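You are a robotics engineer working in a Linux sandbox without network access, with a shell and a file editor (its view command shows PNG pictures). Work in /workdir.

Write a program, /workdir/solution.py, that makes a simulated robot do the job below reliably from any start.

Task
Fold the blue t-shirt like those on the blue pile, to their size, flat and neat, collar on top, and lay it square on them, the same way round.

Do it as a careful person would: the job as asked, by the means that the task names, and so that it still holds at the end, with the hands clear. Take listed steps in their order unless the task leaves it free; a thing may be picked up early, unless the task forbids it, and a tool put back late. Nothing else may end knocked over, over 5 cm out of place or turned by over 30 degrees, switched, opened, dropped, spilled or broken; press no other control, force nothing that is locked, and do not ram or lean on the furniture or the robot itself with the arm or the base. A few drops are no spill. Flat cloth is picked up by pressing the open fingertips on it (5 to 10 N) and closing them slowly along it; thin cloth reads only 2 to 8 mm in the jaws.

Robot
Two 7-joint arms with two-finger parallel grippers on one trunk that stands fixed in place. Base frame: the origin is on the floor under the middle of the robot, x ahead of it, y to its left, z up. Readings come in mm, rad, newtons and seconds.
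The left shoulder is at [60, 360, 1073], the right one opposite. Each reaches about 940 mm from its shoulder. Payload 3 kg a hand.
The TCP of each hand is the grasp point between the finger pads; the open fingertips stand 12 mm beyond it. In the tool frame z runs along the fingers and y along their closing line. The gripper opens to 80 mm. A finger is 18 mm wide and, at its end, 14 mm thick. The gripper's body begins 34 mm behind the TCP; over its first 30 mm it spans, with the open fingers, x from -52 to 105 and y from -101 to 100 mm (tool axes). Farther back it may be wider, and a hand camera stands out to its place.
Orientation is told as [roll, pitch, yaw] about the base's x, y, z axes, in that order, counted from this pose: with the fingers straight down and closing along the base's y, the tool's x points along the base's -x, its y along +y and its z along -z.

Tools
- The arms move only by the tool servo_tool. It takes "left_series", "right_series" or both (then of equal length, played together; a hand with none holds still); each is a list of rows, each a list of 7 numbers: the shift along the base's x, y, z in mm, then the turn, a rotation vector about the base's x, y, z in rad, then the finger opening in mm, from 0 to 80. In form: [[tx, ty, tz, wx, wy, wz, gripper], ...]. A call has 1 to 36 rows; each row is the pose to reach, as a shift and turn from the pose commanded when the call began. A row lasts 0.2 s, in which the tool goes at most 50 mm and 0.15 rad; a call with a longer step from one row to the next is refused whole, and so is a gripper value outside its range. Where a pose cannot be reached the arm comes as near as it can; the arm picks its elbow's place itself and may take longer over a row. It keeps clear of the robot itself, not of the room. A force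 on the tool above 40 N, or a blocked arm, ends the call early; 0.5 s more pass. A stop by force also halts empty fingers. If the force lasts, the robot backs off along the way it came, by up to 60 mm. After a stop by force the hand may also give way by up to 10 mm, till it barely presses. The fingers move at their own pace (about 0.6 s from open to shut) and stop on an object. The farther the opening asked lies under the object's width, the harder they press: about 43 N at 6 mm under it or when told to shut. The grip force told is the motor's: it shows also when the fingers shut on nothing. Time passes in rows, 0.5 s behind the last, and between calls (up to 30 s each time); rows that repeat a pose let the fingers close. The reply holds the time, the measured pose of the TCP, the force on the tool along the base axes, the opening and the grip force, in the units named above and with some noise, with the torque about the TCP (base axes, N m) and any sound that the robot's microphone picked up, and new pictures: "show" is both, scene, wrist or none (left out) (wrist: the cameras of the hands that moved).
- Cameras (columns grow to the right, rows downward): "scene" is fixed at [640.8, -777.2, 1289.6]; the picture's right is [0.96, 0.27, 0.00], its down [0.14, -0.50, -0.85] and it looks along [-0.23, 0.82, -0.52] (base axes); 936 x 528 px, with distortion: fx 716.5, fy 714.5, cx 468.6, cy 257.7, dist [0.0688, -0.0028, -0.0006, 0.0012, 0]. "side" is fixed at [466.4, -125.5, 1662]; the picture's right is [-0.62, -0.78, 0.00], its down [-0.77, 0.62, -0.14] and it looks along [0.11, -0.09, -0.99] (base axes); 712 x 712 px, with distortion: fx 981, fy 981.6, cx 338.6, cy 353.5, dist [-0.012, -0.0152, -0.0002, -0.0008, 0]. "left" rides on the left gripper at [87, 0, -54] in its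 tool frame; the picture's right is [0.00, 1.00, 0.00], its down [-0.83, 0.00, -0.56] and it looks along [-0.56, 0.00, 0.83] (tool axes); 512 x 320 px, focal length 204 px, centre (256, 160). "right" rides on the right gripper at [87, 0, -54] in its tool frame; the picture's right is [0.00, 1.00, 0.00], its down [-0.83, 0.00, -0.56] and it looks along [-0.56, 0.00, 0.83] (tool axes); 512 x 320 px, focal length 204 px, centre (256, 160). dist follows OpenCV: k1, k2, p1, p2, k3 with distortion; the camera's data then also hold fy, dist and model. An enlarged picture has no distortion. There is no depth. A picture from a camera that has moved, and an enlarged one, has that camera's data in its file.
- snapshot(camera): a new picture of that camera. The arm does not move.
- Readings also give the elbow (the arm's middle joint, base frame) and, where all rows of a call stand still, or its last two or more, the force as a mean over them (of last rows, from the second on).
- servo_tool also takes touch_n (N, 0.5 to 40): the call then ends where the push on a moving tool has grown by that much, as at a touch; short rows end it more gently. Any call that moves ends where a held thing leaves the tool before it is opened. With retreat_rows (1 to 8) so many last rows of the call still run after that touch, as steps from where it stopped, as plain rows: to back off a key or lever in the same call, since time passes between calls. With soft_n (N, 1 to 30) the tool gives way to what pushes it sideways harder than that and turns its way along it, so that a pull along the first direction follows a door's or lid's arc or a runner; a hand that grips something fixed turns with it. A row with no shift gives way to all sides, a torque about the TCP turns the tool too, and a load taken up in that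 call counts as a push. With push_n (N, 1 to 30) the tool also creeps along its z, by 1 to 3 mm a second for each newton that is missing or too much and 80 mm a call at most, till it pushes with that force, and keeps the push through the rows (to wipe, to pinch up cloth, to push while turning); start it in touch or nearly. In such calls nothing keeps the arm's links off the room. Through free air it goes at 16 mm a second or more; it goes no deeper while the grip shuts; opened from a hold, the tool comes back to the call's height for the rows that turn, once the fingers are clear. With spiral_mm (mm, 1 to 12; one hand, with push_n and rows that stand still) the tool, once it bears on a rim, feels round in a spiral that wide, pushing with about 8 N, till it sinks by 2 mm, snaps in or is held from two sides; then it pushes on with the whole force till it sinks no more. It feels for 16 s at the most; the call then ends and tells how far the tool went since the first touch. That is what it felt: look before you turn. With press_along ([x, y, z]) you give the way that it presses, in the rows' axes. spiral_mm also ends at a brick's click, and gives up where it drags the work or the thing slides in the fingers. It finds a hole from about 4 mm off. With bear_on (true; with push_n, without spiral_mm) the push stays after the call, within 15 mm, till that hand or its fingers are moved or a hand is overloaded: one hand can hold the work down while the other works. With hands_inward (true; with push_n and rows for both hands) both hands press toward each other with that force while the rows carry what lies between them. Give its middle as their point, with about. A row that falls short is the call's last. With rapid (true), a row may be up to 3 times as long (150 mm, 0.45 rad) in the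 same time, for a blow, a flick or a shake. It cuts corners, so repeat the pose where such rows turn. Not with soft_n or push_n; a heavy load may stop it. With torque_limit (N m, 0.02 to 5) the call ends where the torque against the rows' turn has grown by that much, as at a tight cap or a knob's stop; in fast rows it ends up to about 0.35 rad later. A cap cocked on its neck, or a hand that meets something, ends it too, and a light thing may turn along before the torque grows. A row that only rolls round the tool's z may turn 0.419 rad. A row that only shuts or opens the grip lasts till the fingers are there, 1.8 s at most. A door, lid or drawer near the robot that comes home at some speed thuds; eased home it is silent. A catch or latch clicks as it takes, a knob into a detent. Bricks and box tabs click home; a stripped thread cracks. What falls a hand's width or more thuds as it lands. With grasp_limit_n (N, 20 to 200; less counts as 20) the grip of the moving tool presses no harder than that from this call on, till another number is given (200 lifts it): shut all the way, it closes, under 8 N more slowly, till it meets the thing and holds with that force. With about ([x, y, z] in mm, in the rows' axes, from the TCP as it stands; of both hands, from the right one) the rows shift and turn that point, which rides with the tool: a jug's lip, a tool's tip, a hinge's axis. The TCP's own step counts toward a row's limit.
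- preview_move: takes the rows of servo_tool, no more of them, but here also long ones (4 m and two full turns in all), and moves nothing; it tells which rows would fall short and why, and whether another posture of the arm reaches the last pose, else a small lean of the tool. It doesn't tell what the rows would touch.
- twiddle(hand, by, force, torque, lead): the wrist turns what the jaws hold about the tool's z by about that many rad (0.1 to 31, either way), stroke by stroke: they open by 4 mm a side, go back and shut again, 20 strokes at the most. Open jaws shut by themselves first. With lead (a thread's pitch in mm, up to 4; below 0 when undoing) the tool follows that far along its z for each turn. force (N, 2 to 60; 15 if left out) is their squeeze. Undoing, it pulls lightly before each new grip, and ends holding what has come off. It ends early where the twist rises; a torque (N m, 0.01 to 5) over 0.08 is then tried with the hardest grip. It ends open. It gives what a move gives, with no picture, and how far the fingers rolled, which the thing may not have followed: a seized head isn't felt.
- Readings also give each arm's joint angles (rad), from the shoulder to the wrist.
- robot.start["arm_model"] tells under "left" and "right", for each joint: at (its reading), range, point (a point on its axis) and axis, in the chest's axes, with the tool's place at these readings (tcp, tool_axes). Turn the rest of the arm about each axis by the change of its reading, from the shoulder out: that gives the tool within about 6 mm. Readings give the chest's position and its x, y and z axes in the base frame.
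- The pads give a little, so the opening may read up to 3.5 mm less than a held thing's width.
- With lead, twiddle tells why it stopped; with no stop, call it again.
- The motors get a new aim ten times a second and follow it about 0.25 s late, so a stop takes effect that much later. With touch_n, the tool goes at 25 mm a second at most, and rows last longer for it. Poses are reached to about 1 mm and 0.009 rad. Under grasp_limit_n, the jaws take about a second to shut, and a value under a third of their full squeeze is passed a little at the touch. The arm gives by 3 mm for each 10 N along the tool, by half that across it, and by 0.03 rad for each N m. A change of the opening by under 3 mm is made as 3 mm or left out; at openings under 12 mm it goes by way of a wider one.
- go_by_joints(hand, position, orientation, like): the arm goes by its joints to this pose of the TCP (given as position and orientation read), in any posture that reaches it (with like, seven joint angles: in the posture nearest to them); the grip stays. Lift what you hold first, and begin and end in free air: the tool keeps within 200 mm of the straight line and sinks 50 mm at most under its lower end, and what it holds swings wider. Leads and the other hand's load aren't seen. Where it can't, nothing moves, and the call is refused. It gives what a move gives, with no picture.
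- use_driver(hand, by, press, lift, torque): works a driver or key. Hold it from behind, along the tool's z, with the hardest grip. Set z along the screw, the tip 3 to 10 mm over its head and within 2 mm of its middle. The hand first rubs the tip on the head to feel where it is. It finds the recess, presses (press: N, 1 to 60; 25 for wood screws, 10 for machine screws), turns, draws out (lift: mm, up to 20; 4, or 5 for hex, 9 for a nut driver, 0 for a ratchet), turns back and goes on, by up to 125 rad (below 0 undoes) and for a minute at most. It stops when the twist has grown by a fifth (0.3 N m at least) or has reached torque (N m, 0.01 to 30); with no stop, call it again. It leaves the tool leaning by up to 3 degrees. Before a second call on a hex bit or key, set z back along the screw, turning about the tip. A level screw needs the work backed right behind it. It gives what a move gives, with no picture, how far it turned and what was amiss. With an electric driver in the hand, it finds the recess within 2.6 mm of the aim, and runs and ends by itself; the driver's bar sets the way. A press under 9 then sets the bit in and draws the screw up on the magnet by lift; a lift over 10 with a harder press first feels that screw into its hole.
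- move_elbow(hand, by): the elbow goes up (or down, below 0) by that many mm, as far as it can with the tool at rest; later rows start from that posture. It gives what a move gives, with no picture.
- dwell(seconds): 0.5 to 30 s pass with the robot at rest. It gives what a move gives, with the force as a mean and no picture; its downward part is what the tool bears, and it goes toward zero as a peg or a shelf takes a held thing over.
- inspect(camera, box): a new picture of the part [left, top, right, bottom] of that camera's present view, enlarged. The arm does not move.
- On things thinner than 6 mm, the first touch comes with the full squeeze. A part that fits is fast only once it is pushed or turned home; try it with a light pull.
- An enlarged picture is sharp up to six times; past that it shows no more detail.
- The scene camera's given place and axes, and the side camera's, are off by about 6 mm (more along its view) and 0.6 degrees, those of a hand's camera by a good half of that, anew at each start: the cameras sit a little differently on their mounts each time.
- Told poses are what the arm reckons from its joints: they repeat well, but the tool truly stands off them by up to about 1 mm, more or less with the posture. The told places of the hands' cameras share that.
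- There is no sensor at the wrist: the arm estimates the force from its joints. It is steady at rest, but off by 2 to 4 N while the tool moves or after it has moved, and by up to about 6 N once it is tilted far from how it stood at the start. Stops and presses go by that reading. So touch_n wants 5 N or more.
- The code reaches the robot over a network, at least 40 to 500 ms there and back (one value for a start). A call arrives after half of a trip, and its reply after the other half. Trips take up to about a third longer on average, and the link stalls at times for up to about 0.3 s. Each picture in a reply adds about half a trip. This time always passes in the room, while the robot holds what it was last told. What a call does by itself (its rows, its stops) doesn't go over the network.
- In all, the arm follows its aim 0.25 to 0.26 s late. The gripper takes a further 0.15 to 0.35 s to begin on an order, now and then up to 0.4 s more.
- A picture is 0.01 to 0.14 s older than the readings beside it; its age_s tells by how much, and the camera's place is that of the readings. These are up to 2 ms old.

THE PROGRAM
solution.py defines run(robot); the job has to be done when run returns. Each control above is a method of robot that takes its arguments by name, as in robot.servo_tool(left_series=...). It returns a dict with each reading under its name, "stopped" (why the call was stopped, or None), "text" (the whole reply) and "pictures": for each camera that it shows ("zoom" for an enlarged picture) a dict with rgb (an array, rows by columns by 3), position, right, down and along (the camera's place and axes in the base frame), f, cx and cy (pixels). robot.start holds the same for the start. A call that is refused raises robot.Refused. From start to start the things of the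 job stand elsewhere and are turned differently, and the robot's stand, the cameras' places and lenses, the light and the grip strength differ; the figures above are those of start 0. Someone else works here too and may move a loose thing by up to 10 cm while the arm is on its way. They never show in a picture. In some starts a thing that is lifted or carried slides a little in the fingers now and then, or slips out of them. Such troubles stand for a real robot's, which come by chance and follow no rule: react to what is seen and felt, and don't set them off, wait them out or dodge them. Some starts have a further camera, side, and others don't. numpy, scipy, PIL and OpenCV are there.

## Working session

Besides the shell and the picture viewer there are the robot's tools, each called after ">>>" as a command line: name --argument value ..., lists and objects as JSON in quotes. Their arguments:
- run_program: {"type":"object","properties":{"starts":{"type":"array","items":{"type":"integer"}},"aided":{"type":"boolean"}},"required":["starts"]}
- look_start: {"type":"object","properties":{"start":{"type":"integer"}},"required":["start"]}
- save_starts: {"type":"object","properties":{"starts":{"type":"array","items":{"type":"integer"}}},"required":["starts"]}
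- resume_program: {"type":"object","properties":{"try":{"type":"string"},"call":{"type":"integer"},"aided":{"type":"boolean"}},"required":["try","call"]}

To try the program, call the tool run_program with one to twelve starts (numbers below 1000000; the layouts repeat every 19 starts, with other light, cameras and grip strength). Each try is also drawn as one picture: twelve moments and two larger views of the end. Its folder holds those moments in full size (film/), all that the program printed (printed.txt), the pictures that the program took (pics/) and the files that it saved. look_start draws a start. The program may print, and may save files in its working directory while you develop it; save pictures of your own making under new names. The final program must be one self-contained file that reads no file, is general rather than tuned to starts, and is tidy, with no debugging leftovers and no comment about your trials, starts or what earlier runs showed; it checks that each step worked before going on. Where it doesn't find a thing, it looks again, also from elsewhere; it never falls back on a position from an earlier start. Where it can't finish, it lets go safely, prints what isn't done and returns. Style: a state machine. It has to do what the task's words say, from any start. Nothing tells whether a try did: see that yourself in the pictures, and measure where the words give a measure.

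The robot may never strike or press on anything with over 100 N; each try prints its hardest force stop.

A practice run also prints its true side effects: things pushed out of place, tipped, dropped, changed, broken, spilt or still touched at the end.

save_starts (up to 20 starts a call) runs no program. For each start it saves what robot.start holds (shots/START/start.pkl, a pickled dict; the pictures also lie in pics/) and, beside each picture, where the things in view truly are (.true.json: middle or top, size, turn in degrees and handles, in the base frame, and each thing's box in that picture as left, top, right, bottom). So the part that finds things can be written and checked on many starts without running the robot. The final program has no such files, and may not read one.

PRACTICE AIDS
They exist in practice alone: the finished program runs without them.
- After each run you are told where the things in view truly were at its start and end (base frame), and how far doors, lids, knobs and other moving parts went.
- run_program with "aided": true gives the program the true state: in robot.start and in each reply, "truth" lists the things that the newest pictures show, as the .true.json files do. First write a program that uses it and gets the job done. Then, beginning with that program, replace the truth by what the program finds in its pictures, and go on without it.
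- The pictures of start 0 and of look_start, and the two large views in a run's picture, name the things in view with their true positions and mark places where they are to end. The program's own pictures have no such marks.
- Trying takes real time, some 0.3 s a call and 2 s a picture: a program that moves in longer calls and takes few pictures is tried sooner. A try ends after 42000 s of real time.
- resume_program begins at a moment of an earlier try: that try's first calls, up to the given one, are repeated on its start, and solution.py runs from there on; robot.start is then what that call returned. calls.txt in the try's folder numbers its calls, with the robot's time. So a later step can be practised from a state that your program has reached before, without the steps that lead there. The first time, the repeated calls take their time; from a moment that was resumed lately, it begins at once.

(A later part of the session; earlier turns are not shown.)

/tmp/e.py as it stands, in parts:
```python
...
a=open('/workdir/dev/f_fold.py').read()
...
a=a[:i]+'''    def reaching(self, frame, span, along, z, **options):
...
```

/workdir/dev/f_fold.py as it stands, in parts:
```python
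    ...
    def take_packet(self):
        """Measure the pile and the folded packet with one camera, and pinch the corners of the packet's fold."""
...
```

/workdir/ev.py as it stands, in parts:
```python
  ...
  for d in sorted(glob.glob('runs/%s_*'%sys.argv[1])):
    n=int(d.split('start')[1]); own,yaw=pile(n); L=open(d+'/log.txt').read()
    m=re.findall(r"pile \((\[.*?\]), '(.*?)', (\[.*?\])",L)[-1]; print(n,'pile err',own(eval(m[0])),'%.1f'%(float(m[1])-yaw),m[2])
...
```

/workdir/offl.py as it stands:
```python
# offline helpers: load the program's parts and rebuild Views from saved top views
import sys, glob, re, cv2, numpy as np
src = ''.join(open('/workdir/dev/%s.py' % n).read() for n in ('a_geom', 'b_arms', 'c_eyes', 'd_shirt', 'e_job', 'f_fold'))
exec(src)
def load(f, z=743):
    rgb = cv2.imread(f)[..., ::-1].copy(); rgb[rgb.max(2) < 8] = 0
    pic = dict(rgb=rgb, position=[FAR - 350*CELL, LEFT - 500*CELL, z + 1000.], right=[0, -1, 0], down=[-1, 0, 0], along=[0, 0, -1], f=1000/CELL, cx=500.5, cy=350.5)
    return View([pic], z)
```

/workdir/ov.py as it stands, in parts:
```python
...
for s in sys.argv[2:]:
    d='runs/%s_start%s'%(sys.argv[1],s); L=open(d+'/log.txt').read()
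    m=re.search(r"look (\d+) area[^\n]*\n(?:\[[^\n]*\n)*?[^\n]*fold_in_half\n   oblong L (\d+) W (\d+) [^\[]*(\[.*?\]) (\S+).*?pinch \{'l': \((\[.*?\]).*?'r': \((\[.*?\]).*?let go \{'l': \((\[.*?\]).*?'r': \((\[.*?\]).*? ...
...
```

```bash
cd /workdir && cat ev.py; cat > endv.py <<'E'
# endv.py RUN starts... : last top view around the pile, enlarged; with true pile outline
import sys, glob, re, cv2, numpy as np
sys.argv, args = sys.argv[:1], sys.argv[1:]
import json
FAR, LEFT, CELL = 1150., 600., 1.5
out = []
for s in args[1:]:
    d = 'runs/%s_start%s' % (args[0], s); L = open(d + '/log.txt').read()
    m = re.findall(r"pile \((\[.*?\]), '(\S+)', (\[.*?\])", L)[-1]
    c = np.array(eval(m[0]), float); a = np.radians(float(m[1]) + 90)
    for f in sorted(glob.glob(d + '/top_*take_packet.jpg')):
        k = int(f.split('top_')[1][:2])
        if not glob.glob(d + '/top_%02d_fold_in_half.jpg' % (k - 1)): continue
        im = cv2.imread(f); S = 1.3
        u, v = np.meshgrid(np.arange(380) - 190, np.arange(400) - 200)
        al, ac = -v / S, -u / S
        X = c[0] + al * np.cos(a) - ac * np.sin(a); Y = c[1] + al * np.sin(a) + ac * np.cos(a)
        im = cv2.remap(im, ((LEFT - Y) / CELL).astype('f4'), ((FAR - X) / CELL).astype('f4'), cv2.INTER_CUBIC)
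        im = cv2.convertScaleAbs(im, alpha=130 / im.mean())
        cv2.putText(im, s, (3, 14), 0, .5, (0, 0, 255), 1); out.append(im)
while len(out) % 4: out.append(out[0] * 0)
cv2.imwrite('v/a.jpg', np.vstack([np.hstack(out[i:i + 4]) for i in range(0, len(out), 4)]), [1, 90])
E
python3 endv.py 034 135 136 138 139 140 143 145 147 149 150; cp v/a.jpg v/b.jpg; python3 tops.py 500 3 runs/034_start142/top_02*.jpg runs/034_start142/top_13*.jpg runs/034_start142/top_14*.jpg runs/034_start142/top_15*.jpg runs/034_start142/top_16*.jpg runs/034_start142/top_17*.jpg
```

```text
# ev.py RUN : true packet corners in the true pile's frame at each check, and the error of my pile measure
import json,glob,sys,re,numpy as np
def pile(n):
    ps=[]
    for f in glob.glob('shots/%d/pics/*.true.json'%(n%19)): ps+=[t for t in json.load(open(f))['things'] if t['name']=='folded blue t-shirt']
    t=max(ps,key=lambda t:t['centre'][2]); d=np.radians(t['yaw']+90); R=np.array([[np.cos(d),-np.sin(d)],[np.sin(d),np.cos(d)]])
    return (lambda p:np.rint((np.array(p)[...,:2]-t['centre'][:2])@R).astype(int).tolist()),t['yaw']
if __name__=='__main__':
  for d in sorted(glob.glob('runs/%s_*'%sys.argv[1])):
    n=int(d.split('start')[1]); own,yaw=pile(n); L=open(d+'/log.txt').read()
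    m=re.findall(r"pile \((\[.*?\]), '(.*?)', (\[.*?\])",L)[-1]; print(n,'pile err',own(eval(m[0])),'%.1f'%(float(m[1])-yaw),m[2])
    for a,b,c in re.findall(r"truth (\[\[.*?\]\]) (\{.*\})\n +CHECK(.*)",L):
        a,b=eval(a),eval(b); print('    corners',own(b['corners']),'neck',own(a[4]),'hem',own(a[:2]),'top',int(b['top_z']-782),c.split('pilegear')[0])
```

View /workdir/v/b.jpg

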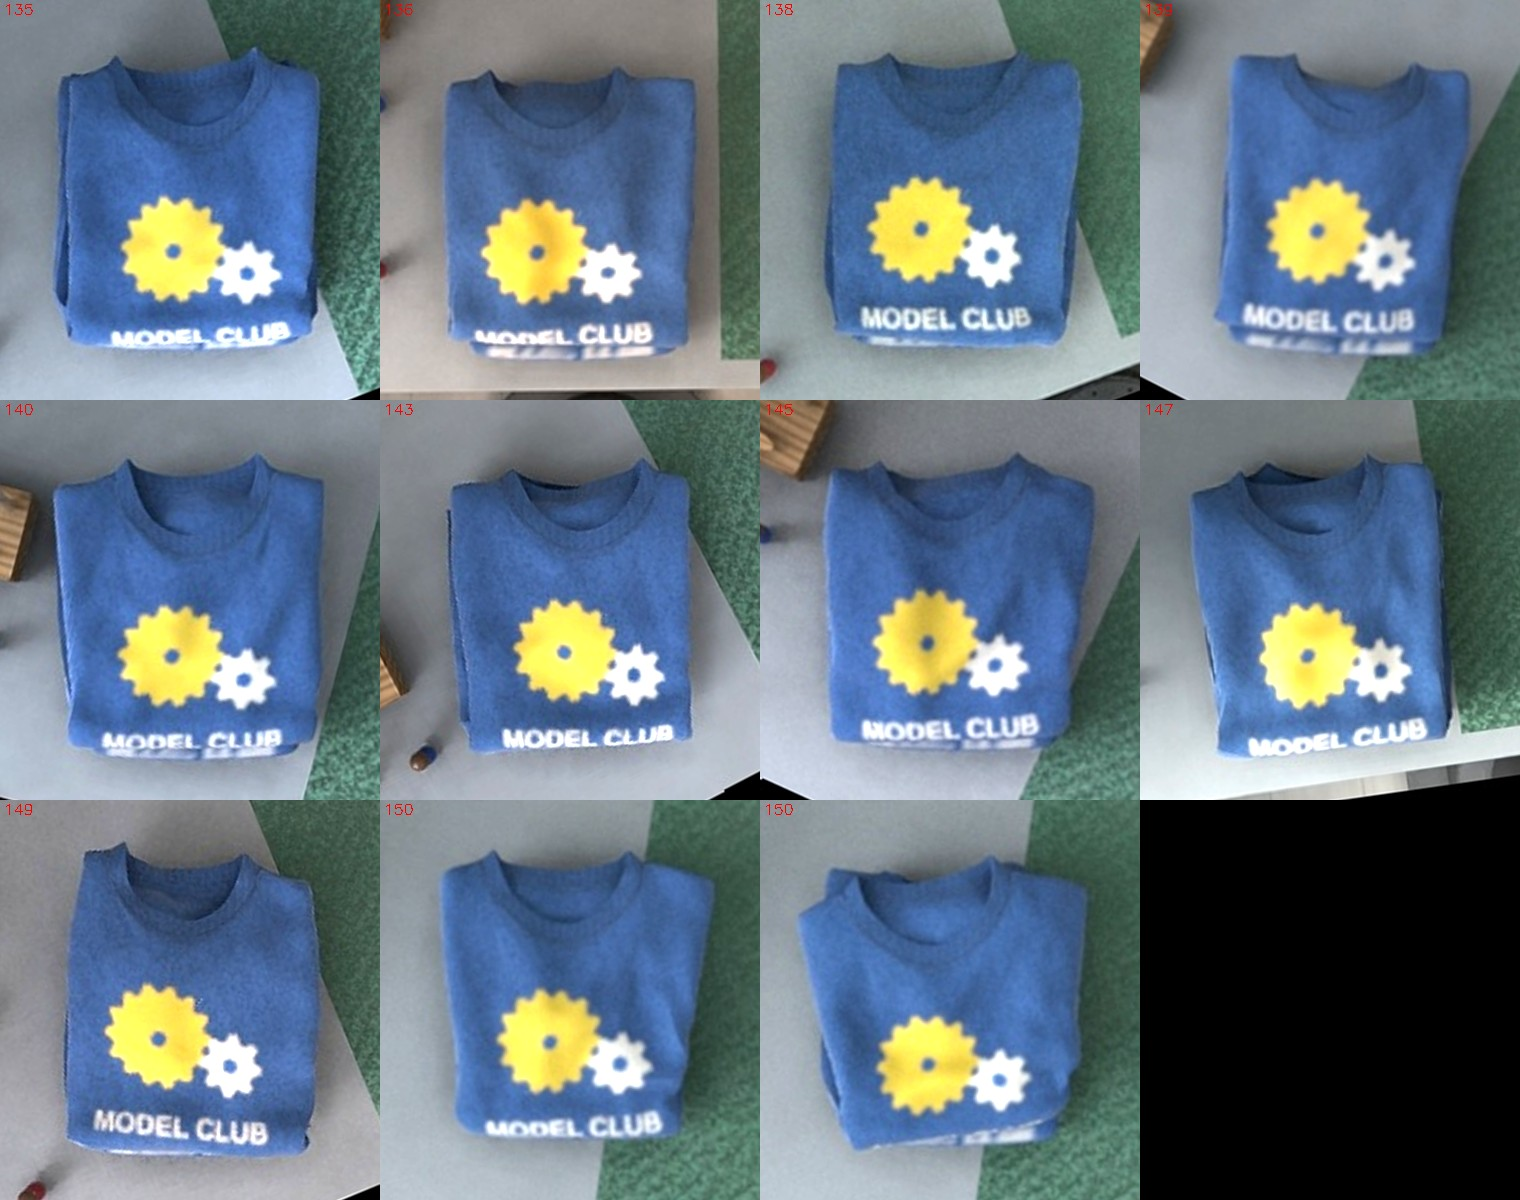

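View /workdir/v/a.jpg

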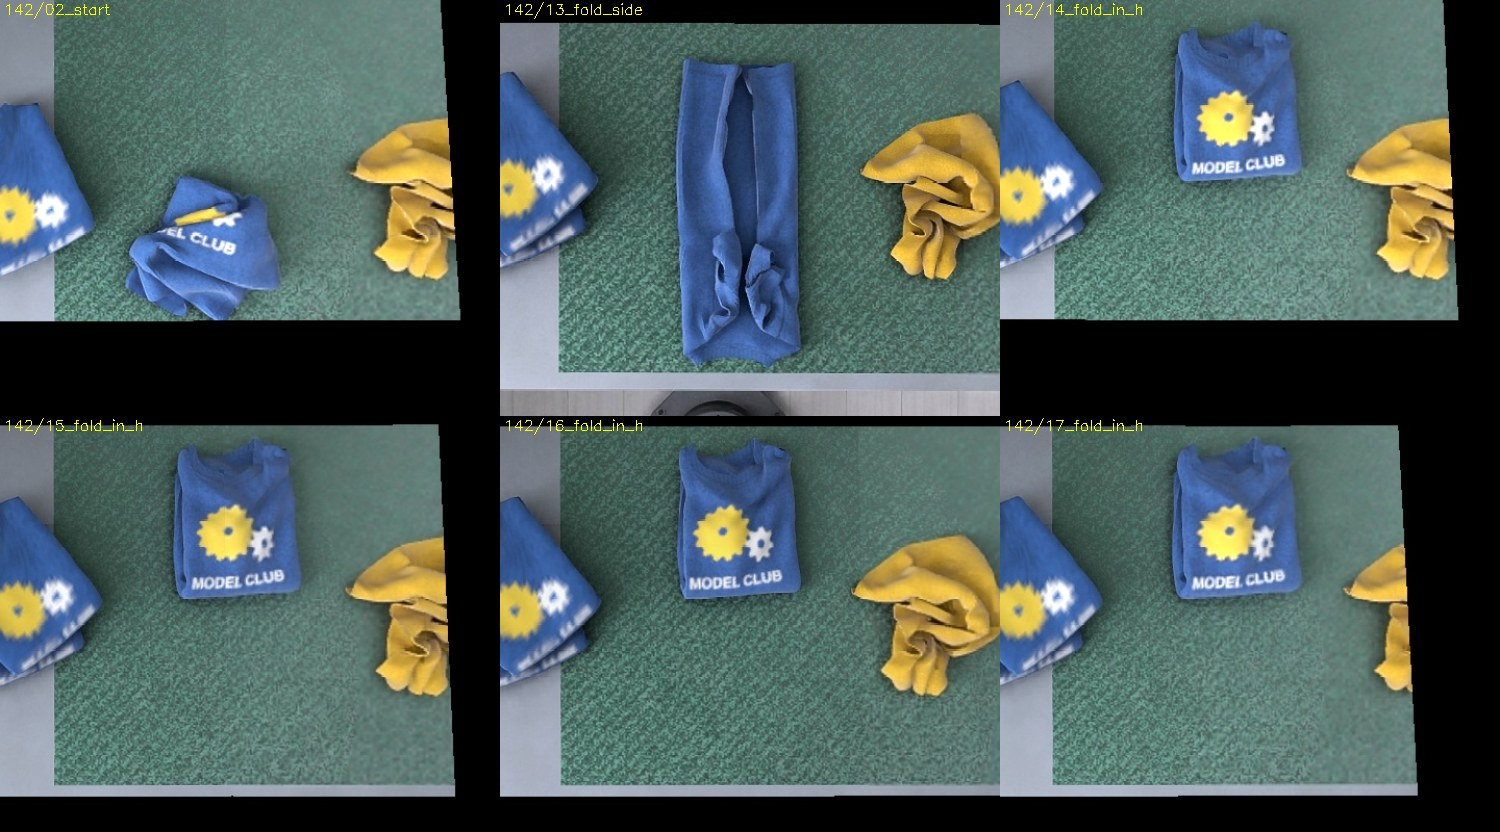

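```bash
cd /workdir && cat tops.py; head -60 runs/034_start142/log.txt | cut -c1-220; python3 - <<'E'
import cv2,glob,numpy as np
fs=sorted(glob.glob('/workdir/runs/034_start142/top_*.jpg'))[:15]
out=[]
for f in fs:
    im=cv2.imread(f); r=lambda x:int((1150-x)/1.5); c=lambda y:int((600-y)/1.5)
    im=im[r(900):r(300),c(560):c(-150)].copy(); im=cv2.resize(im,None,fx=.8,fy=.8); cv2.putText(im,f.split('top_')[1][:12],(3,14),0,.5,(0,0,255),1); out.append(im)
cv2.imwrite('/workdir/v/a.jpg',np.vstack([np.hstack(out[i:i+5]) for i in range(0,15,5)]))
E
```

```text
import sys,glob,cv2,numpy as np,os
# tops.py width ncols files...: crops of top views round the mat (placed by the try's first look)
def box(f):
    im=cv2.imread(sorted(glob.glob(os.path.dirname(f)+'/top_0[1-4]_start*') or [f])[-1]); g=cv2.GaussianBlur(im,(0,0),1).astype(float)+3
    gr=(g[...,1]/g[...,0]>1.05)&(g[...,1]/g[...,2]>1.15)
    gr=cv2.morphologyEx(gr.astype('u1'),cv2.MORPH_OPEN,np.ones((9,9),'u1'))
    r,c=np.nonzero(gr); return int(np.percentile(r,99.5))+45,int(np.percentile(c,0.5))
def crop(f,S=int(os.environ.get('S',480)),H=int(os.environ.get('H',400)),L=int(os.environ.get('L',60))):
    r1,c0=box(f); c0-=L; im=cv2.copyMakeBorder(cv2.imread(f),300,300,300,300,0)
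    im=im[r1-H+300:r1+300,c0+300:c0+S+300]; return cv2.convertScaleAbs(im,alpha=min(2,95/max(1,np.median(im))))
w=int(sys.argv[1]); nc=int(sys.argv[2]); fs=sys.argv[3:]
ims=[crop(f) for f in fs]; h=int(w*ims[0].shape[0]/ims[0].shape[1]); nr=(len(fs)+nc-1)//nc; M=np.zeros((nr*h,nc*w,3),'u1')
for k,f in enumerate(fs):
    t=cv2.resize(ims[k],(w,h),interpolation=cv2.INTER_AREA); cv2.putText(t,f.split('start',1)[1].replace('top_','')[:-4][:16],(3,14),0,.5,(0,255,255),1)
    M[k//nc*h:k//nc*h+h,k%nc*w:k%nc*w+w]=t
cv2.imwrite('v/a.jpg',M,[1,88])
[0/0 #0] survey
[26/23 #7] find_pile
   pile ([629, 297], '-63.3', [183, 221], '0.92') top 779 table 739 edge 340
   pile ([629, 297], '-63.5', [182, 222], '0.92') top 778 table 739 edge 340
[42/42 #18] assess
   look 3 area 31 gear None ([[488, -14, 743], [542, 17, 742], [573, -50, 741], [490, 125, 742], [583, 48, 742]], 0.22, 805.0)
[49/48 #22] hang_by_corner
[49/48 #22] draw_out
   pinch {'r': ([627, 29, 755], 5.2, [3.7, -0.0, -0.0], 0.1)}
   spot [426, -240] 0.80
[401/74 #28] take_tail
   look 4 area 45 gear [457, -214] ([[625, -26, 745], [606, -21, 742], [427, -240, 751], [501, -247, 743], [447, -240, 842]], 0.28, 885.0)
[480/77 #32] spread
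   pinch {'l': ([663, -71, 755], 8.8, [-3.3, -0.0, 0.0], 0.2)}
   spot [373, -20] 0.00
   !! #38 stopped in row 5 (left hand): the held thing left the tool; the commanded pose is now the measured one
   spot [373, -20] 0.00
[1074/103 #38] recover
   let go {'l': ([602, 200, 1234], 0.0)}
   spot [384, 12] 0.00
[1265/113 #41] assess
   let go {'r': ([454, 12, 849], 4.6)}
   look 5 area 26 gear [404, 46] ([[576, 42, 752], [538, -3, 742], [447, -7, 742], [540, 8, 790], [482, 20, 801]], 0.18, 845.0)
[1339/120 #46] hang_by_corner
[1339/120 #46] draw_out
   pinch {'r': ([558, 55, 759], 2.9, [2.4, -0.0, 0.0], -0.1)}
   spot [426, -240] 0.80
[1705/141 #52] take_tail
   look 6 area 48 gear None ([[414, -253, 849], [562, -181, 742], [727, 19, 741], [522, -77, 741], [606, 50, 743]], 0.33, 864.0)
[1762/145 #56] spread
   pinch {'l': ([731, 74, 755], 4.8, [-2.0, -0.0, -0.0], 0.3)}
   spot [373, -20] 0.00
   spot [373, -20] 0.00
[2144/170 #63] assess
   let go {'l': ([390, 206, 764], 4.6), 'r': ([390, -244, 764], 2.9)}
   look 7 area 78 gear None ([[387, -265, 748], [611, -73, 746], [443, 217, 741], [600, -64, 741], [496, 163, 742]], 0.53, 767.0)
[2180/176 #68] spread
   pinch {'l': ([391, 208, 755], 6.5, [-1.0, 0.0, -0.0], 0.1), 'r': ([592, -77, 755], 8.8, [2.2, -0.0, 0.0], -0.4)}
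   spot [373, -20] 0.00
   spot [373, -20] 0.00
[2772/212 #76] assess
   let go {'l': ([390, 158, 764], 6.1), 'r': ([390, -197, 764], 5.0)}
   look 8 area 60 gear [454, 15] ([[630, -215, 750], [396, -206, 758], [432, 136, 741], [391, -188, 752], [435, 62, 754]], 0.42, 778.0)
[2825/218 #81] hang_by_hem
   pinch {'l': ([620, -213, 755], 3.4, [-3.9, 0.1, -0.1], 0.2), 'r': ([388, -211, 761], 1.9, [-0.0, 0.2, -0.0], -0.3)}
   spot [362, -20] 0.00
[3297/252 #90] lay_away
[3348/255 #91] assess
   let go {'l': ([780, 122, 761], 3.4), 'r': ([780, -162, 761], 1.9)}
   look 9 area 132 gear None ([[784, 134, 742], [780, -140, 753], [444, -243, 751], [512, 102, 741], [359, -28, 742]], 0.87, 782.0)
   flat False fit 0.67 None
[3386/262 #96] spread
   pinch {'l': ([487, 112, 760], 4.3, [-1.6, -0.0, -0.0], 0.2), 'r': ([481, -230, 756], 3.9, [1.6, -0.0, -0.2], -0.5)}
   spot [373, -20] 0.00
   spot [373, -20] 0.00
[3922/297 #104] assess
   let go {'l': ([390, 179, 764], 4.2), 'r': ([390, -218, 764], 3.8)}
   look 10 area 101 gear None ([[658, 183, 742], [650, -135, 745], [378, -220, 741], [421, 182, 741], [450, 23, 742]], 0.68, 775.0)
   flat False fit 0.07 None
[3966/304 #109] hang_by_hem
```

View /workdir/v/a.jpg

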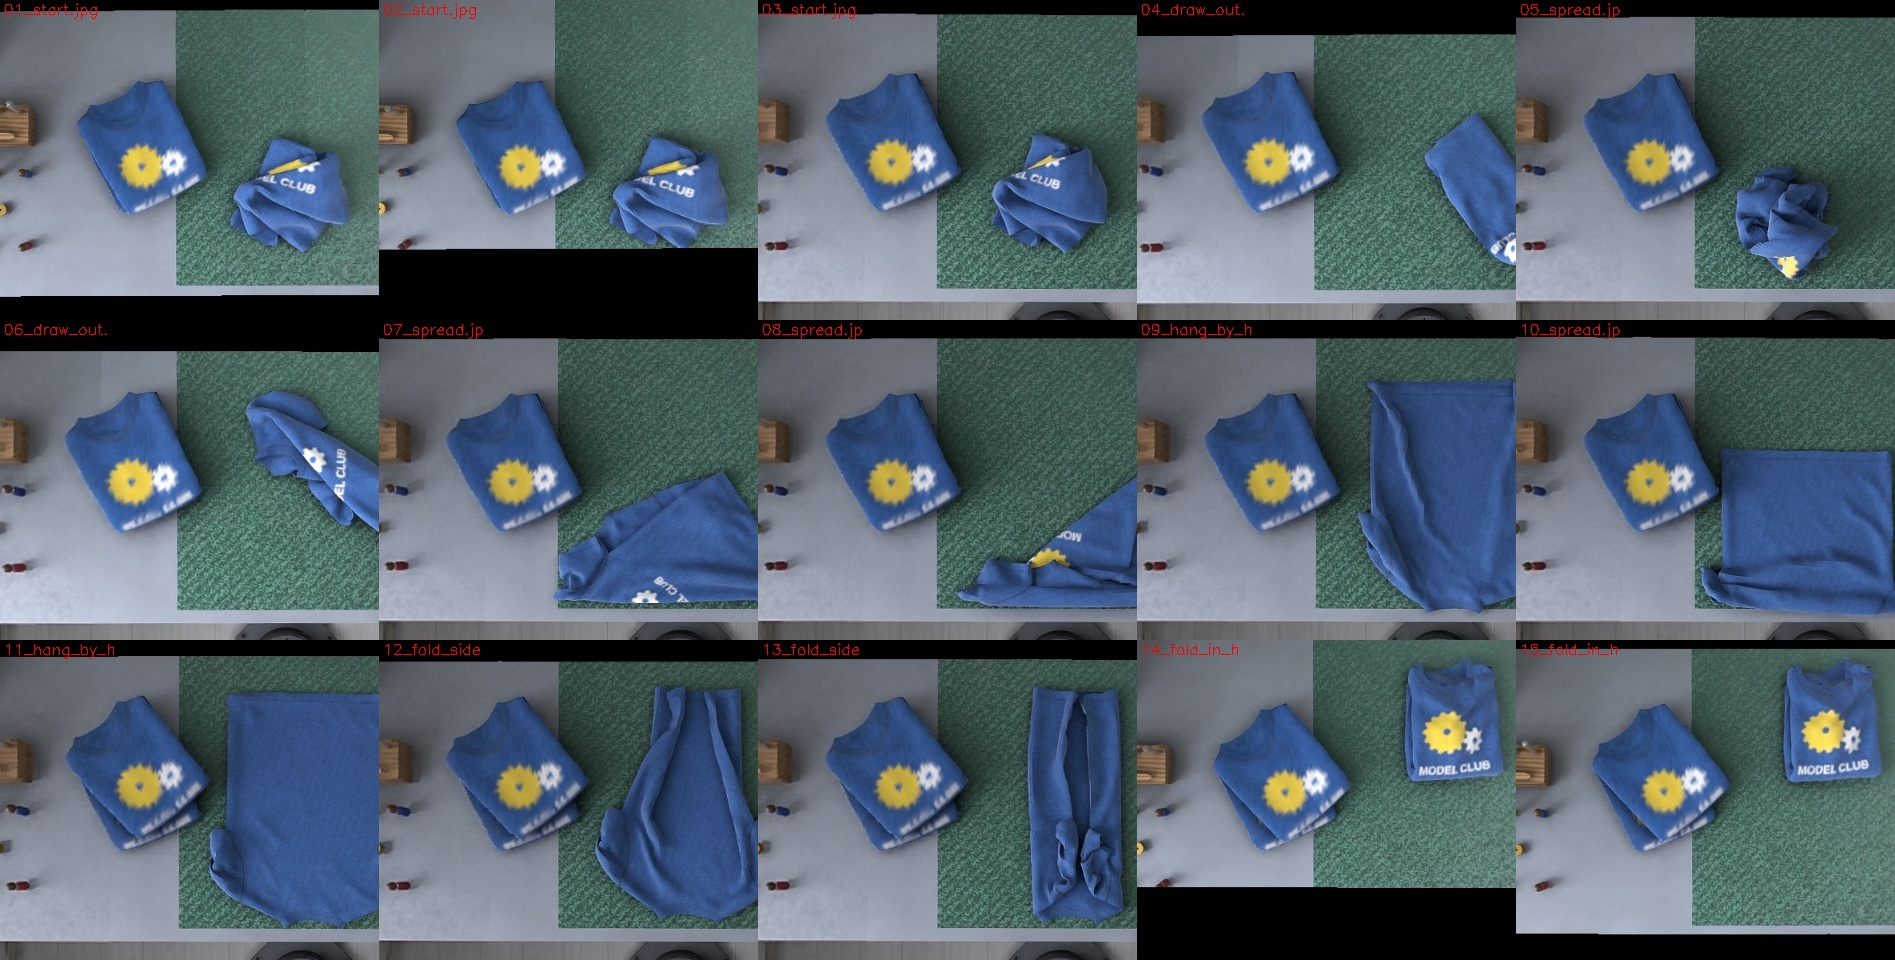

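```bash
cd /workdir && sed -n 60,72p runs/034_start142/log.txt | cut -c1-250; sed -n 108,126p runs/034_start142/calls.txt | cut -c1-250; ls runs/034_start142/film runs/034_start142/pics | head -80; cat jobs.py
```

```text
[3966/304 #109] hang_by_hem
   pinch {'l': ([648, 164, 754], 6.6, [-1.6, -0.0, -0.0], 0.0), 'r': ([644, -120, 756], 3.6, [1.6, -0.0, -0.2], -0.5)}
   spot [362, -20] 0.00
[4307/338 #118] lay_away
[4340/341 #119] assess
   let go {'l': ([780, 122, 761], 3.4), 'r': ([780, -162, 761], 3.4)}
   look 11 area 139 gear None ([[791, 140, 742], [788, -176, 744], [495, -175, 741], [496, 147, 741], [374, -18, 742]], 0.92, 773.0)
   flat True fit 0.82 ([360, -27], np.float64(0.0))
[4416/352 #124] fold_sides
   move_elbow right [-0.1 -0.4 -0.4  2.2 -0.2  1.3 -2.3]
   pinch {'l': ([739, 120, 754], 3.9, [-3.1, -0.0, -0.0], 0.1)}
   let go {'l': ([739, 6, 764], 3.9)}
   pinch {'r': ([741, -174, 756], 2.1, [3.1, -0.2, -0.0], -0.0)}
108 304.4 s inspect
109 304.5 s inspect
110 309.6 s servo_tool
111 311.2 s servo_tool
112 315.5 s servo_tool
113 320.0 s servo_tool
114 328.8 s servo_tool
115 332.6 s servo_tool
116 338.0 s servo_tool
117 338.1 s snapshot
118 338.4 s snapshot
119 341.4 s servo_tool
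120 348.1 s servo_tool
121 352.1 s servo_tool
122 352.2 s snapshot
123 352.3 s inspect
124 352.4 s inspect
125 358.3 s servo_tool
126 360.2 s move_elbow
runs/034_start142/film:
00_0s.png
01_30s.png
02_54s.png
03_86s.png
04_108s.png
05_139s.png
06_170s.png
07_225s.png
08_269s.png
09_348s.png
10_411s.png
11_500s.png

runs/034_start142/pics:
000_left.json
000_left.png
000_right.json
000_right.png
000_scene.json
000_scene.png
000_side.json
000_side.png
003_right.json
003_right.png
005_right.json
005_right.png
012_left.json
012_left.png
013_zoom.json
013_zoom.png
014_zoom.json
014_zoom.png
017_left.json
017_left.png
018_zoom.json
018_zoom.png
019_zoom.json
019_zoom.png
026_right.json
026_right.png
027_zoom.json
027_zoom.png
028_zoom.json
028_zoom.png
040_left.json
040_left.png
041_zoom.json
041_zoom.png
042_zoom.json
042_zoom.png
059_right.json
059_right.png
060_zoom.json
060_zoom.png
061_zoom.json
061_zoom.png
072_left.json
072_left.png
073_zoom.json
073_zoom.png
074_zoom.json
074_zoom.png
087_right.json
087_right.png
088_zoom.json
088_zoom.png
089_zoom.json
089_zoom.png
103_right.json
103_right.png
104_zoom.json
104_zoom.png
105_zoom.json
105_zoom.png
115_left.json
115_left.png
116_right.json
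116_right.png
121_right.json
import sys; sys.path.insert(0,'/workdir')
exec(open('/workdir/offl.py').read())
import pickle
def job_for(d,k):
    L=open(d+'/log.txt').read()
    m=re.findall(r"pile \((\[.*?\]), '(.*?)', (\[.*?\]).*?top (\d+) table (\d+) edge (\d+)",L)[1]
    class R: pass
    r=R(); r.start=pickle.load(open('/workdir/shots/0/start.pkl','rb'))
    j=Job(r); j.table=float(m[4]); j.edge=float(m[5]); j.pile_top=float(m[3])
    p=Oblong.__new__(Oblong); p.width,p.length=eval(m[2]); p.direction=np.radians(float(m[1])+90); p.origin=np.array(eval(m[0]))-p.length/2*heading(p.direction); j.pile=p
    v=load(glob.glob(d+'/top_%02d_*'%k)[0])
    cloth=blobs(v.blue&~grown(filled(p.outline()),25)&(GRID[...,1]<p.middle()[1]+50),4000); j.shirt=Patch(v,cloth[0])
    j.worktop=(GRID[...,0]<j.edge+650); j.clutter=np.zeros_like(j.worktop); j.map_clutter(v,j.shirt.mask); j.view=v
    return j
if __name__=='__main__':
  P=lambda n,d:d
  for s,k in ((95,9),(111,7),(111,10),(98,7),(98,11)):
    j=job_for('runs/028_start%d'%s,k); h=find_hem(j.shirt); print(s,k,'edge',j.edge,h if h is None else (h.round().tolist(), [[int(dist(p,shoulder(a)[:2])) for a in HANDS] for p in h], j.choose_by_hem(h)))
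```

```bash
cd /workdir && cat offl.py; python3 - <<'E'
exec(open('/workdir/offl.py').read())
import json
out=[]
for n in ('103_right','115_left','116_right','121_right'):
    f='/workdir/runs/034_start142/pics/'+n; j=json.load(open(f+'.json')); im=cv2.imread(f+'.png'); out.append(cv2.resize(im,None,fx=1.5,fy=1.5))
cv2.imwrite('/workdir/v/a.jpg',np.vstack([np.hstack(out[:2]),np.hstack(out[2:])]))
print(j)
E
```

```text
# offline helpers: load the program's parts and rebuild Views from saved top views
import sys, glob, re, cv2, numpy as np
src = ''.join(open('/workdir/dev/%s.py' % n).read() for n in ('a_geom', 'b_arms', 'c_eyes', 'd_shirt', 'e_job', 'f_fold'))
exec(src)
def load(f, z=743):
    rgb = cv2.imread(f)[..., ::-1].copy(); rgb[rgb.max(2) < 8] = 0
    pic = dict(rgb=rgb, position=[FAR - 350*CELL, LEFT - 500*CELL, z + 1000.], right=[0, -1, 0], down=[-1, 0, 0], along=[0, 0, -1], f=1000/CELL, cx=500.5, cy=350.5)
    return View([pic], z)
{'position': [459.0, -1.5, 1316.3], 'right': [-0.0025, -1.0, 0.0033], 'down': [-0.999, 0.0027, 0.0455], 'along': [-0.0455, -0.0032, -0.999], 'f': 204.0, 'cx': 256.0, 'cy': 160.0, 'age_s': 0.027}
```

View /workdir/v/a.jpg

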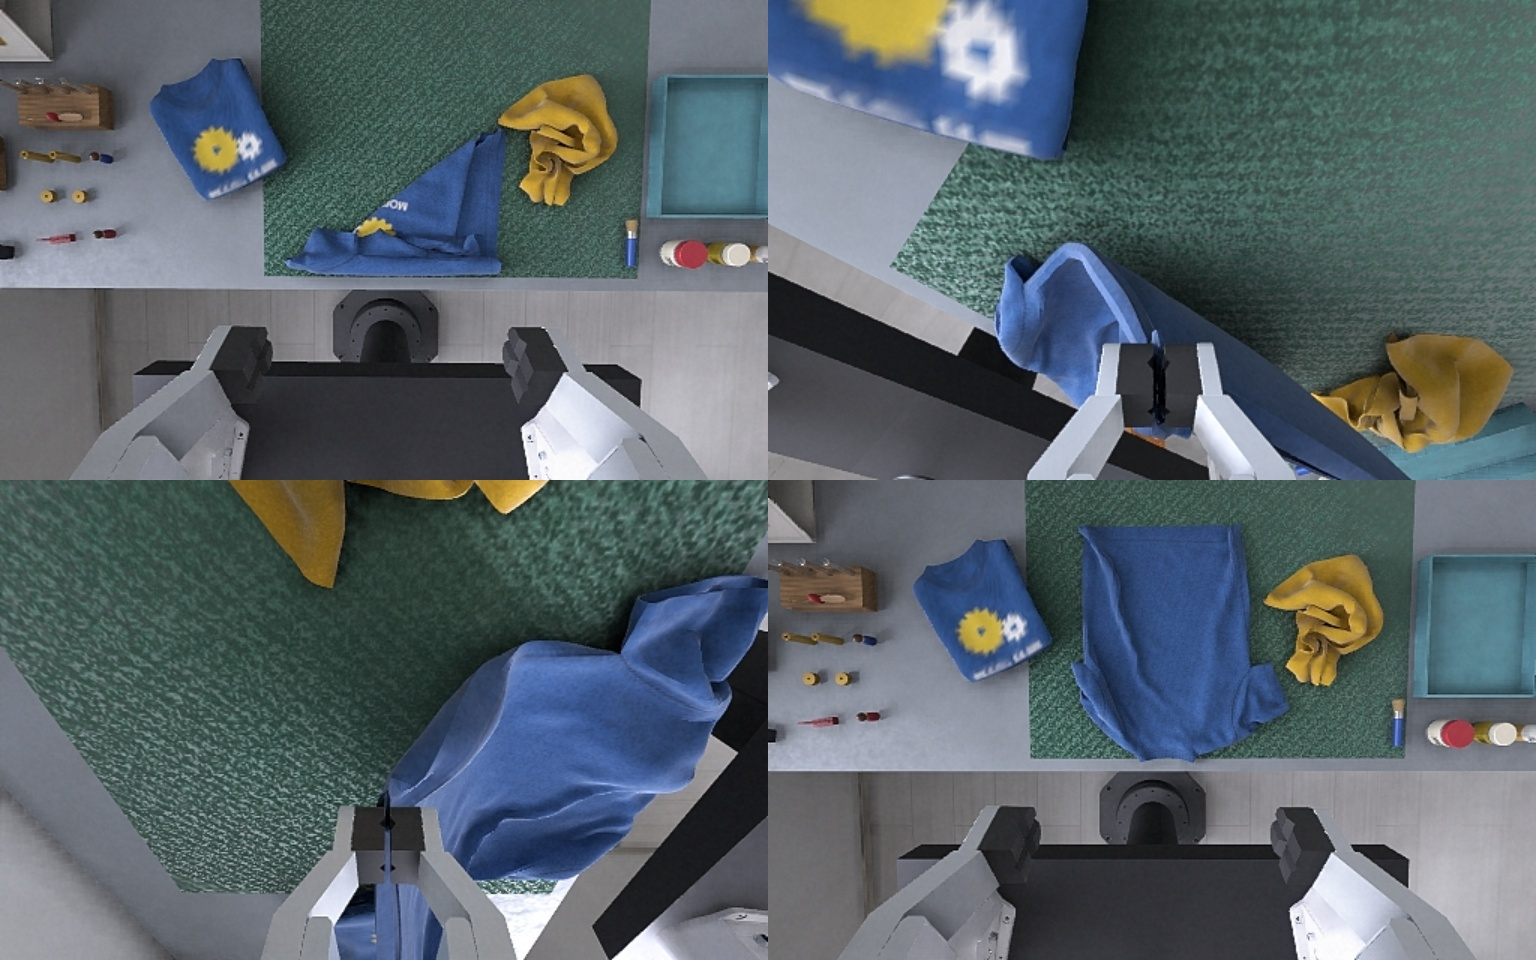

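```bash
cd /workdir && ls runs/034_start142/pics/*.png | sed 's/.*\///' | tr '\n' ' '; python3 - <<'E'
exec(open('/workdir/offl.py').read())
import json
fs=[f for f in sorted(glob.glob('/workdir/runs/034_start142/pics/*.png')) if 'zoom' not in f and 125<int(f.split('/')[-1][:3])<160]
print(fs)
out=[cv2.resize(cv2.imread(f),None,fx=1.5,fy=1.5) for f in fs[:4]]
cv2.imwrite('/workdir/v/a.jpg',np.vstack([np.hstack(out[:2]),np.hstack(out[2:])]))
E
```

```text
000_left.png 000_right.png 000_scene.png 000_side.png 003_right.png 005_right.png 012_left.png 013_zoom.png 014_zoom.png 017_left.png 018_zoom.png 019_zoom.png 026_right.png 027_zoom.png 028_zoom.png 040_left.png 041_zoom.png 042_zoom.png 059_right.png 060_zoom.png 061_zoom.png 072_left.png 073_zoom.png 074_zoom.png 087_right.png 088_zoom.png 089_zoom.png 103_right.png 104_zoom.png 105_zoom.png 115_left.png 116_right.png 121_right.png 122_zoom.png 123_zoom.png 137_right.png 138_zoom.png 139_zoom.png 148_left.png 149_right.png 154_right.png 155_zoom.png 156_zoom.png 173_right.png 174_zoom.png 175_zoom.png 191_right.png 192_zoom.png 193_zoom.png 201_left.png 202_right.png 207_left.png 208_zoom.png 209_zoom.png 211_left.png 212_zoom.png 213_zoom.png 216_left.png 217_zoom.png 218_zoom.png 221_left.png 222_zoom.png 223_zoom.png 225_left.png 226_zoom.png 227_zoom.png ['/workdir/runs/034_start142/pics/137_right.png', '/workdir/runs/034_start142/pics/148_left.png', '/workdir/runs/034_start142/pics/149_right.png', '/workdir/runs/034_start142/pics/154_right.png']
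```

View /workdir/v/a.jpg

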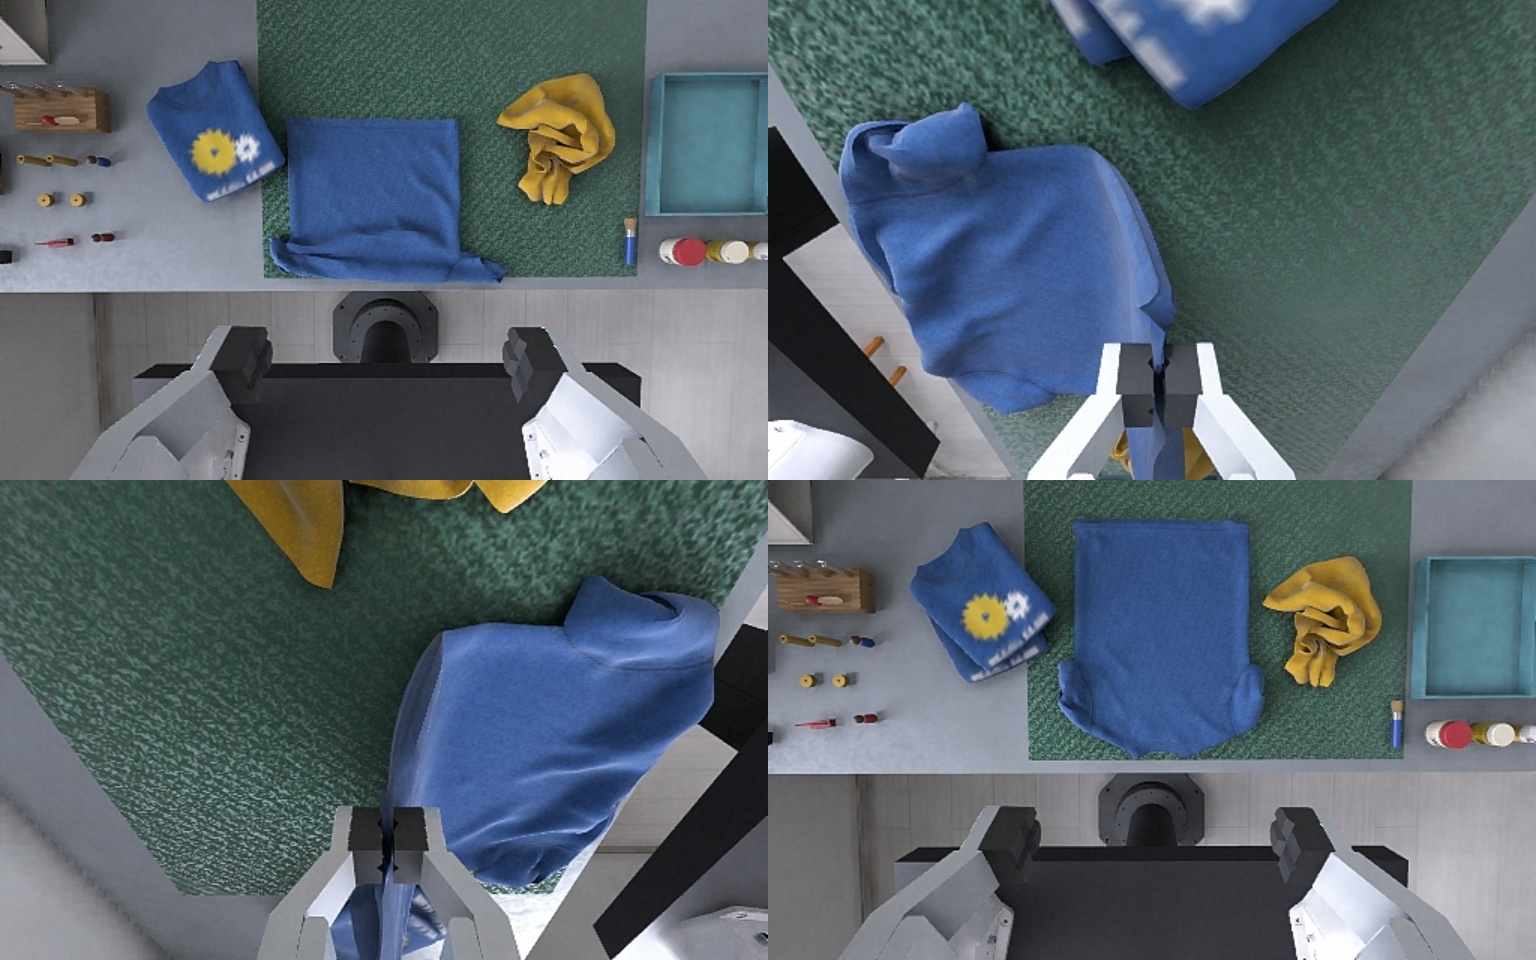

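```bash
cd /workdir && grep -n -A45 -m1 "flat True" runs/034_start133/log.txt | cut -c1-200; ls runs/034_start133/top_*; python3 tops.py 380 5 $(ls runs/034_start133/top_* | awk -F'top_' '{n=substr($2,1,2)+0; if ((n>=9&&n<=13)||(n>=20&&n<=24)) print}')
```

```text
52:   flat True fit 0.85 ([479, -234], np.float64(0.04))
53-[3388/348 #109] fold_sides
54-   pinch {'r': ([860, -363, 758], 2.3, [3.2, 0.2, 0.0], -0.3)}
55-   let go {'r': ([854, -251, 764], 2.3)}
56-   look 10 area 121 gear None ([[848, -69, 750], [842, -254, 750], [632, -456, 745], [568, 0, 747], [496, -238, 742]], 0.81, 774.0)
57-[3600/374 #119] fold_sides
58-   look 11 area 121 gear None ([[848, -69, 750], [842, -254, 750], [632, -456, 745], [568, 0, 747], [496, -238, 742]], 0.81, 774.0)
59-[3605/378 #123] fold_sides
60-   pinch {'r': ([846, -92, 757], 7.1, [2.8, 0.4, -0.1], -0.3)}
61-   let go {'r': ([849, -170, 774], 4.0)}
62-   look 12 area 112 gear None ([[863, -128, 753], [849, -259, 749], [631, -456, 745], [598, -10, 747], [505, -230, 742]], 0.75, 783.0)
63-[3888/405 #133] fold_sides
64-   pinch {'r': ([602, -31, 756], 2.2, [0.0, -0.2, -0.0], -0.1)}
65-   let go {'r': ([592, -259, 764], 2.2)}
66-   pinch {'r': ([635, -430, 756], 2.2, [3.2, 0.2, 0.0], 0.1)}
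67-   let go {'r': ([605, -196, 764], 2.2)}
68-   look 13 area 72 gear None ([[835, -112, 752], [849, -256, 750], [602, -218, 756], [590, -250, 759], [506, -238, 742]], 0.47, 782.0)
69-[4261/453 #149] fold_sides
70-[4261/453 #149] fold_in_half
71-   oblong L 409 W 176 out 43 fill 1.00 [493, -241] 0.04 88/-92 89/-87 87/-87 88/-86 87/-86 119/-88 122/-88 gear None
72-[4261/453 #149] begin_anew
73-[4261/453 #149] assess
74-   look 14 area 73 gear None ([[835, -112, 752], [849, -256, 750], [602, -218, 756], [590, -250, 759], [506, -238, 742]], 0.47, 782.0)
75-[4265/456 #153] spread
76-   move_elbow left [-1.9 -0.7  2.7  1.9 -1.   0.2 -1.5]
77-   pinch {'l': ([528, -174, 757], 8.4, [-3.4, 0.7, -0.2], 2.5), 'r': ([850, -121, 757], 8.5, [3.3, 0.2, 0.0], 0.1)}
78-   spot [446, -272] 0.10
79-   spot [436, -282] 0.10
80-[4693/502 #163] assess
81-   let go {'l': ([490, -113, 764], 5.0), 'r': ([490, -451, 764], 4.7)}
82-   go_by_joints left [ 0.1 -0.4 -0.5  2.2 -0.2  1.3 -2.3]
83-   look 15 area 86 gear [508, -205] ([[493, -434, 764], [657, -441, 749], [690, -114, 748], [508, -188, 743], [466, -79, 749]], 0.58, 781.0)
84-[4737/517 #169] spread
85-   pinch {'l': ([685, -122, 754], 3.8, [-2.1, -0.0, -0.0], 0.0), 'r': ([487, -462, 756], 7.6, [1.0, 0.0, 0.0], -0.1)}
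86-   spot [446, -272] 0.10
87-   !! #176 stopped in row 2 (right hand): the held thing left the tool; the commanded pose is now the measured one
88-   spot [446, -272] 0.10
89-[4990/549 #176] recover
90-   let go {'r': ([699, -483, 1236], 0.0)}
91-   spot [478, -198] 0.00
92-[5104/559 #179] assess
93-   let go {'l': ([548, -198, 849], 3.7)}
94-   look 16 area 30 gear None ([[704, -285, 742], [703, -167, 787], [544, -171, 778], [699, -207, 741], [556, -170, 742]], 0.2, 812.0)
95-[5131/568 #184] hang_by_corner
96-[5131/568 #184] draw_out
97-   pinch {'r': ([708, -202, 762], 10.2, [3.3, -0.0, -0.0], 0.0)}
runs/034_start133/top_01_start.jpg
runs/034_start133/top_02_start.jpg
runs/034_start133/top_03_start.jpg
runs/034_start133/top_04_draw_out.jpg
runs/034_start133/top_05_spread.jpg
runs/034_start133/top_06_draw_out.jpg
runs/034_start133/top_07_spread.jpg
runs/034_start133/top_08_hang_by_hem.jpg
runs/034_start133/top_09_hang_by_hem.jpg
runs/034_start133/top_10_fold_sides.jpg
runs/034_start133/top_11_fold_sides.jpg
runs/034_start133/top_12_fold_sides.jpg
runs/034_start133/top_13_fold_sides.jpg
runs/034_start133/top_14_fold_sides.jpg
runs/034_start133/top_15_spread.jpg
runs/034_start133/top_16_spread.jpg
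runs/034_start133/top_17_draw_out.jpg
runs/034_start133/top_18_draw_out.jpg
runs/034_start133/top_19_spread.jpg
runs/034_start133/top_20_spread.jpg
runs/034_start133/top_21_hang_by_hem.jpg
runs/034_start133/top_22_fold_sides.jpg
runs/034_start133/top_23_fold_sides.jpg
runs/034_start133/top_24_fold_sides.jpg
runs/034_start133/top_25_fold_sides.jpg
runs/034_start133/top_26_fold_sides.jpg
runs/034_start133/top_27_spread.jpg
runs/034_start133/top_28_draw_out.jpg
runs/034_start133/top_29_draw_out.jpg
runs/034_start133/top_30_spread.jpg
runs/034_start133/top_31_spread.jpg
runs/034_start133/top_32_spread.jpg
runs/034_start133/top_33_spread.jpg
```

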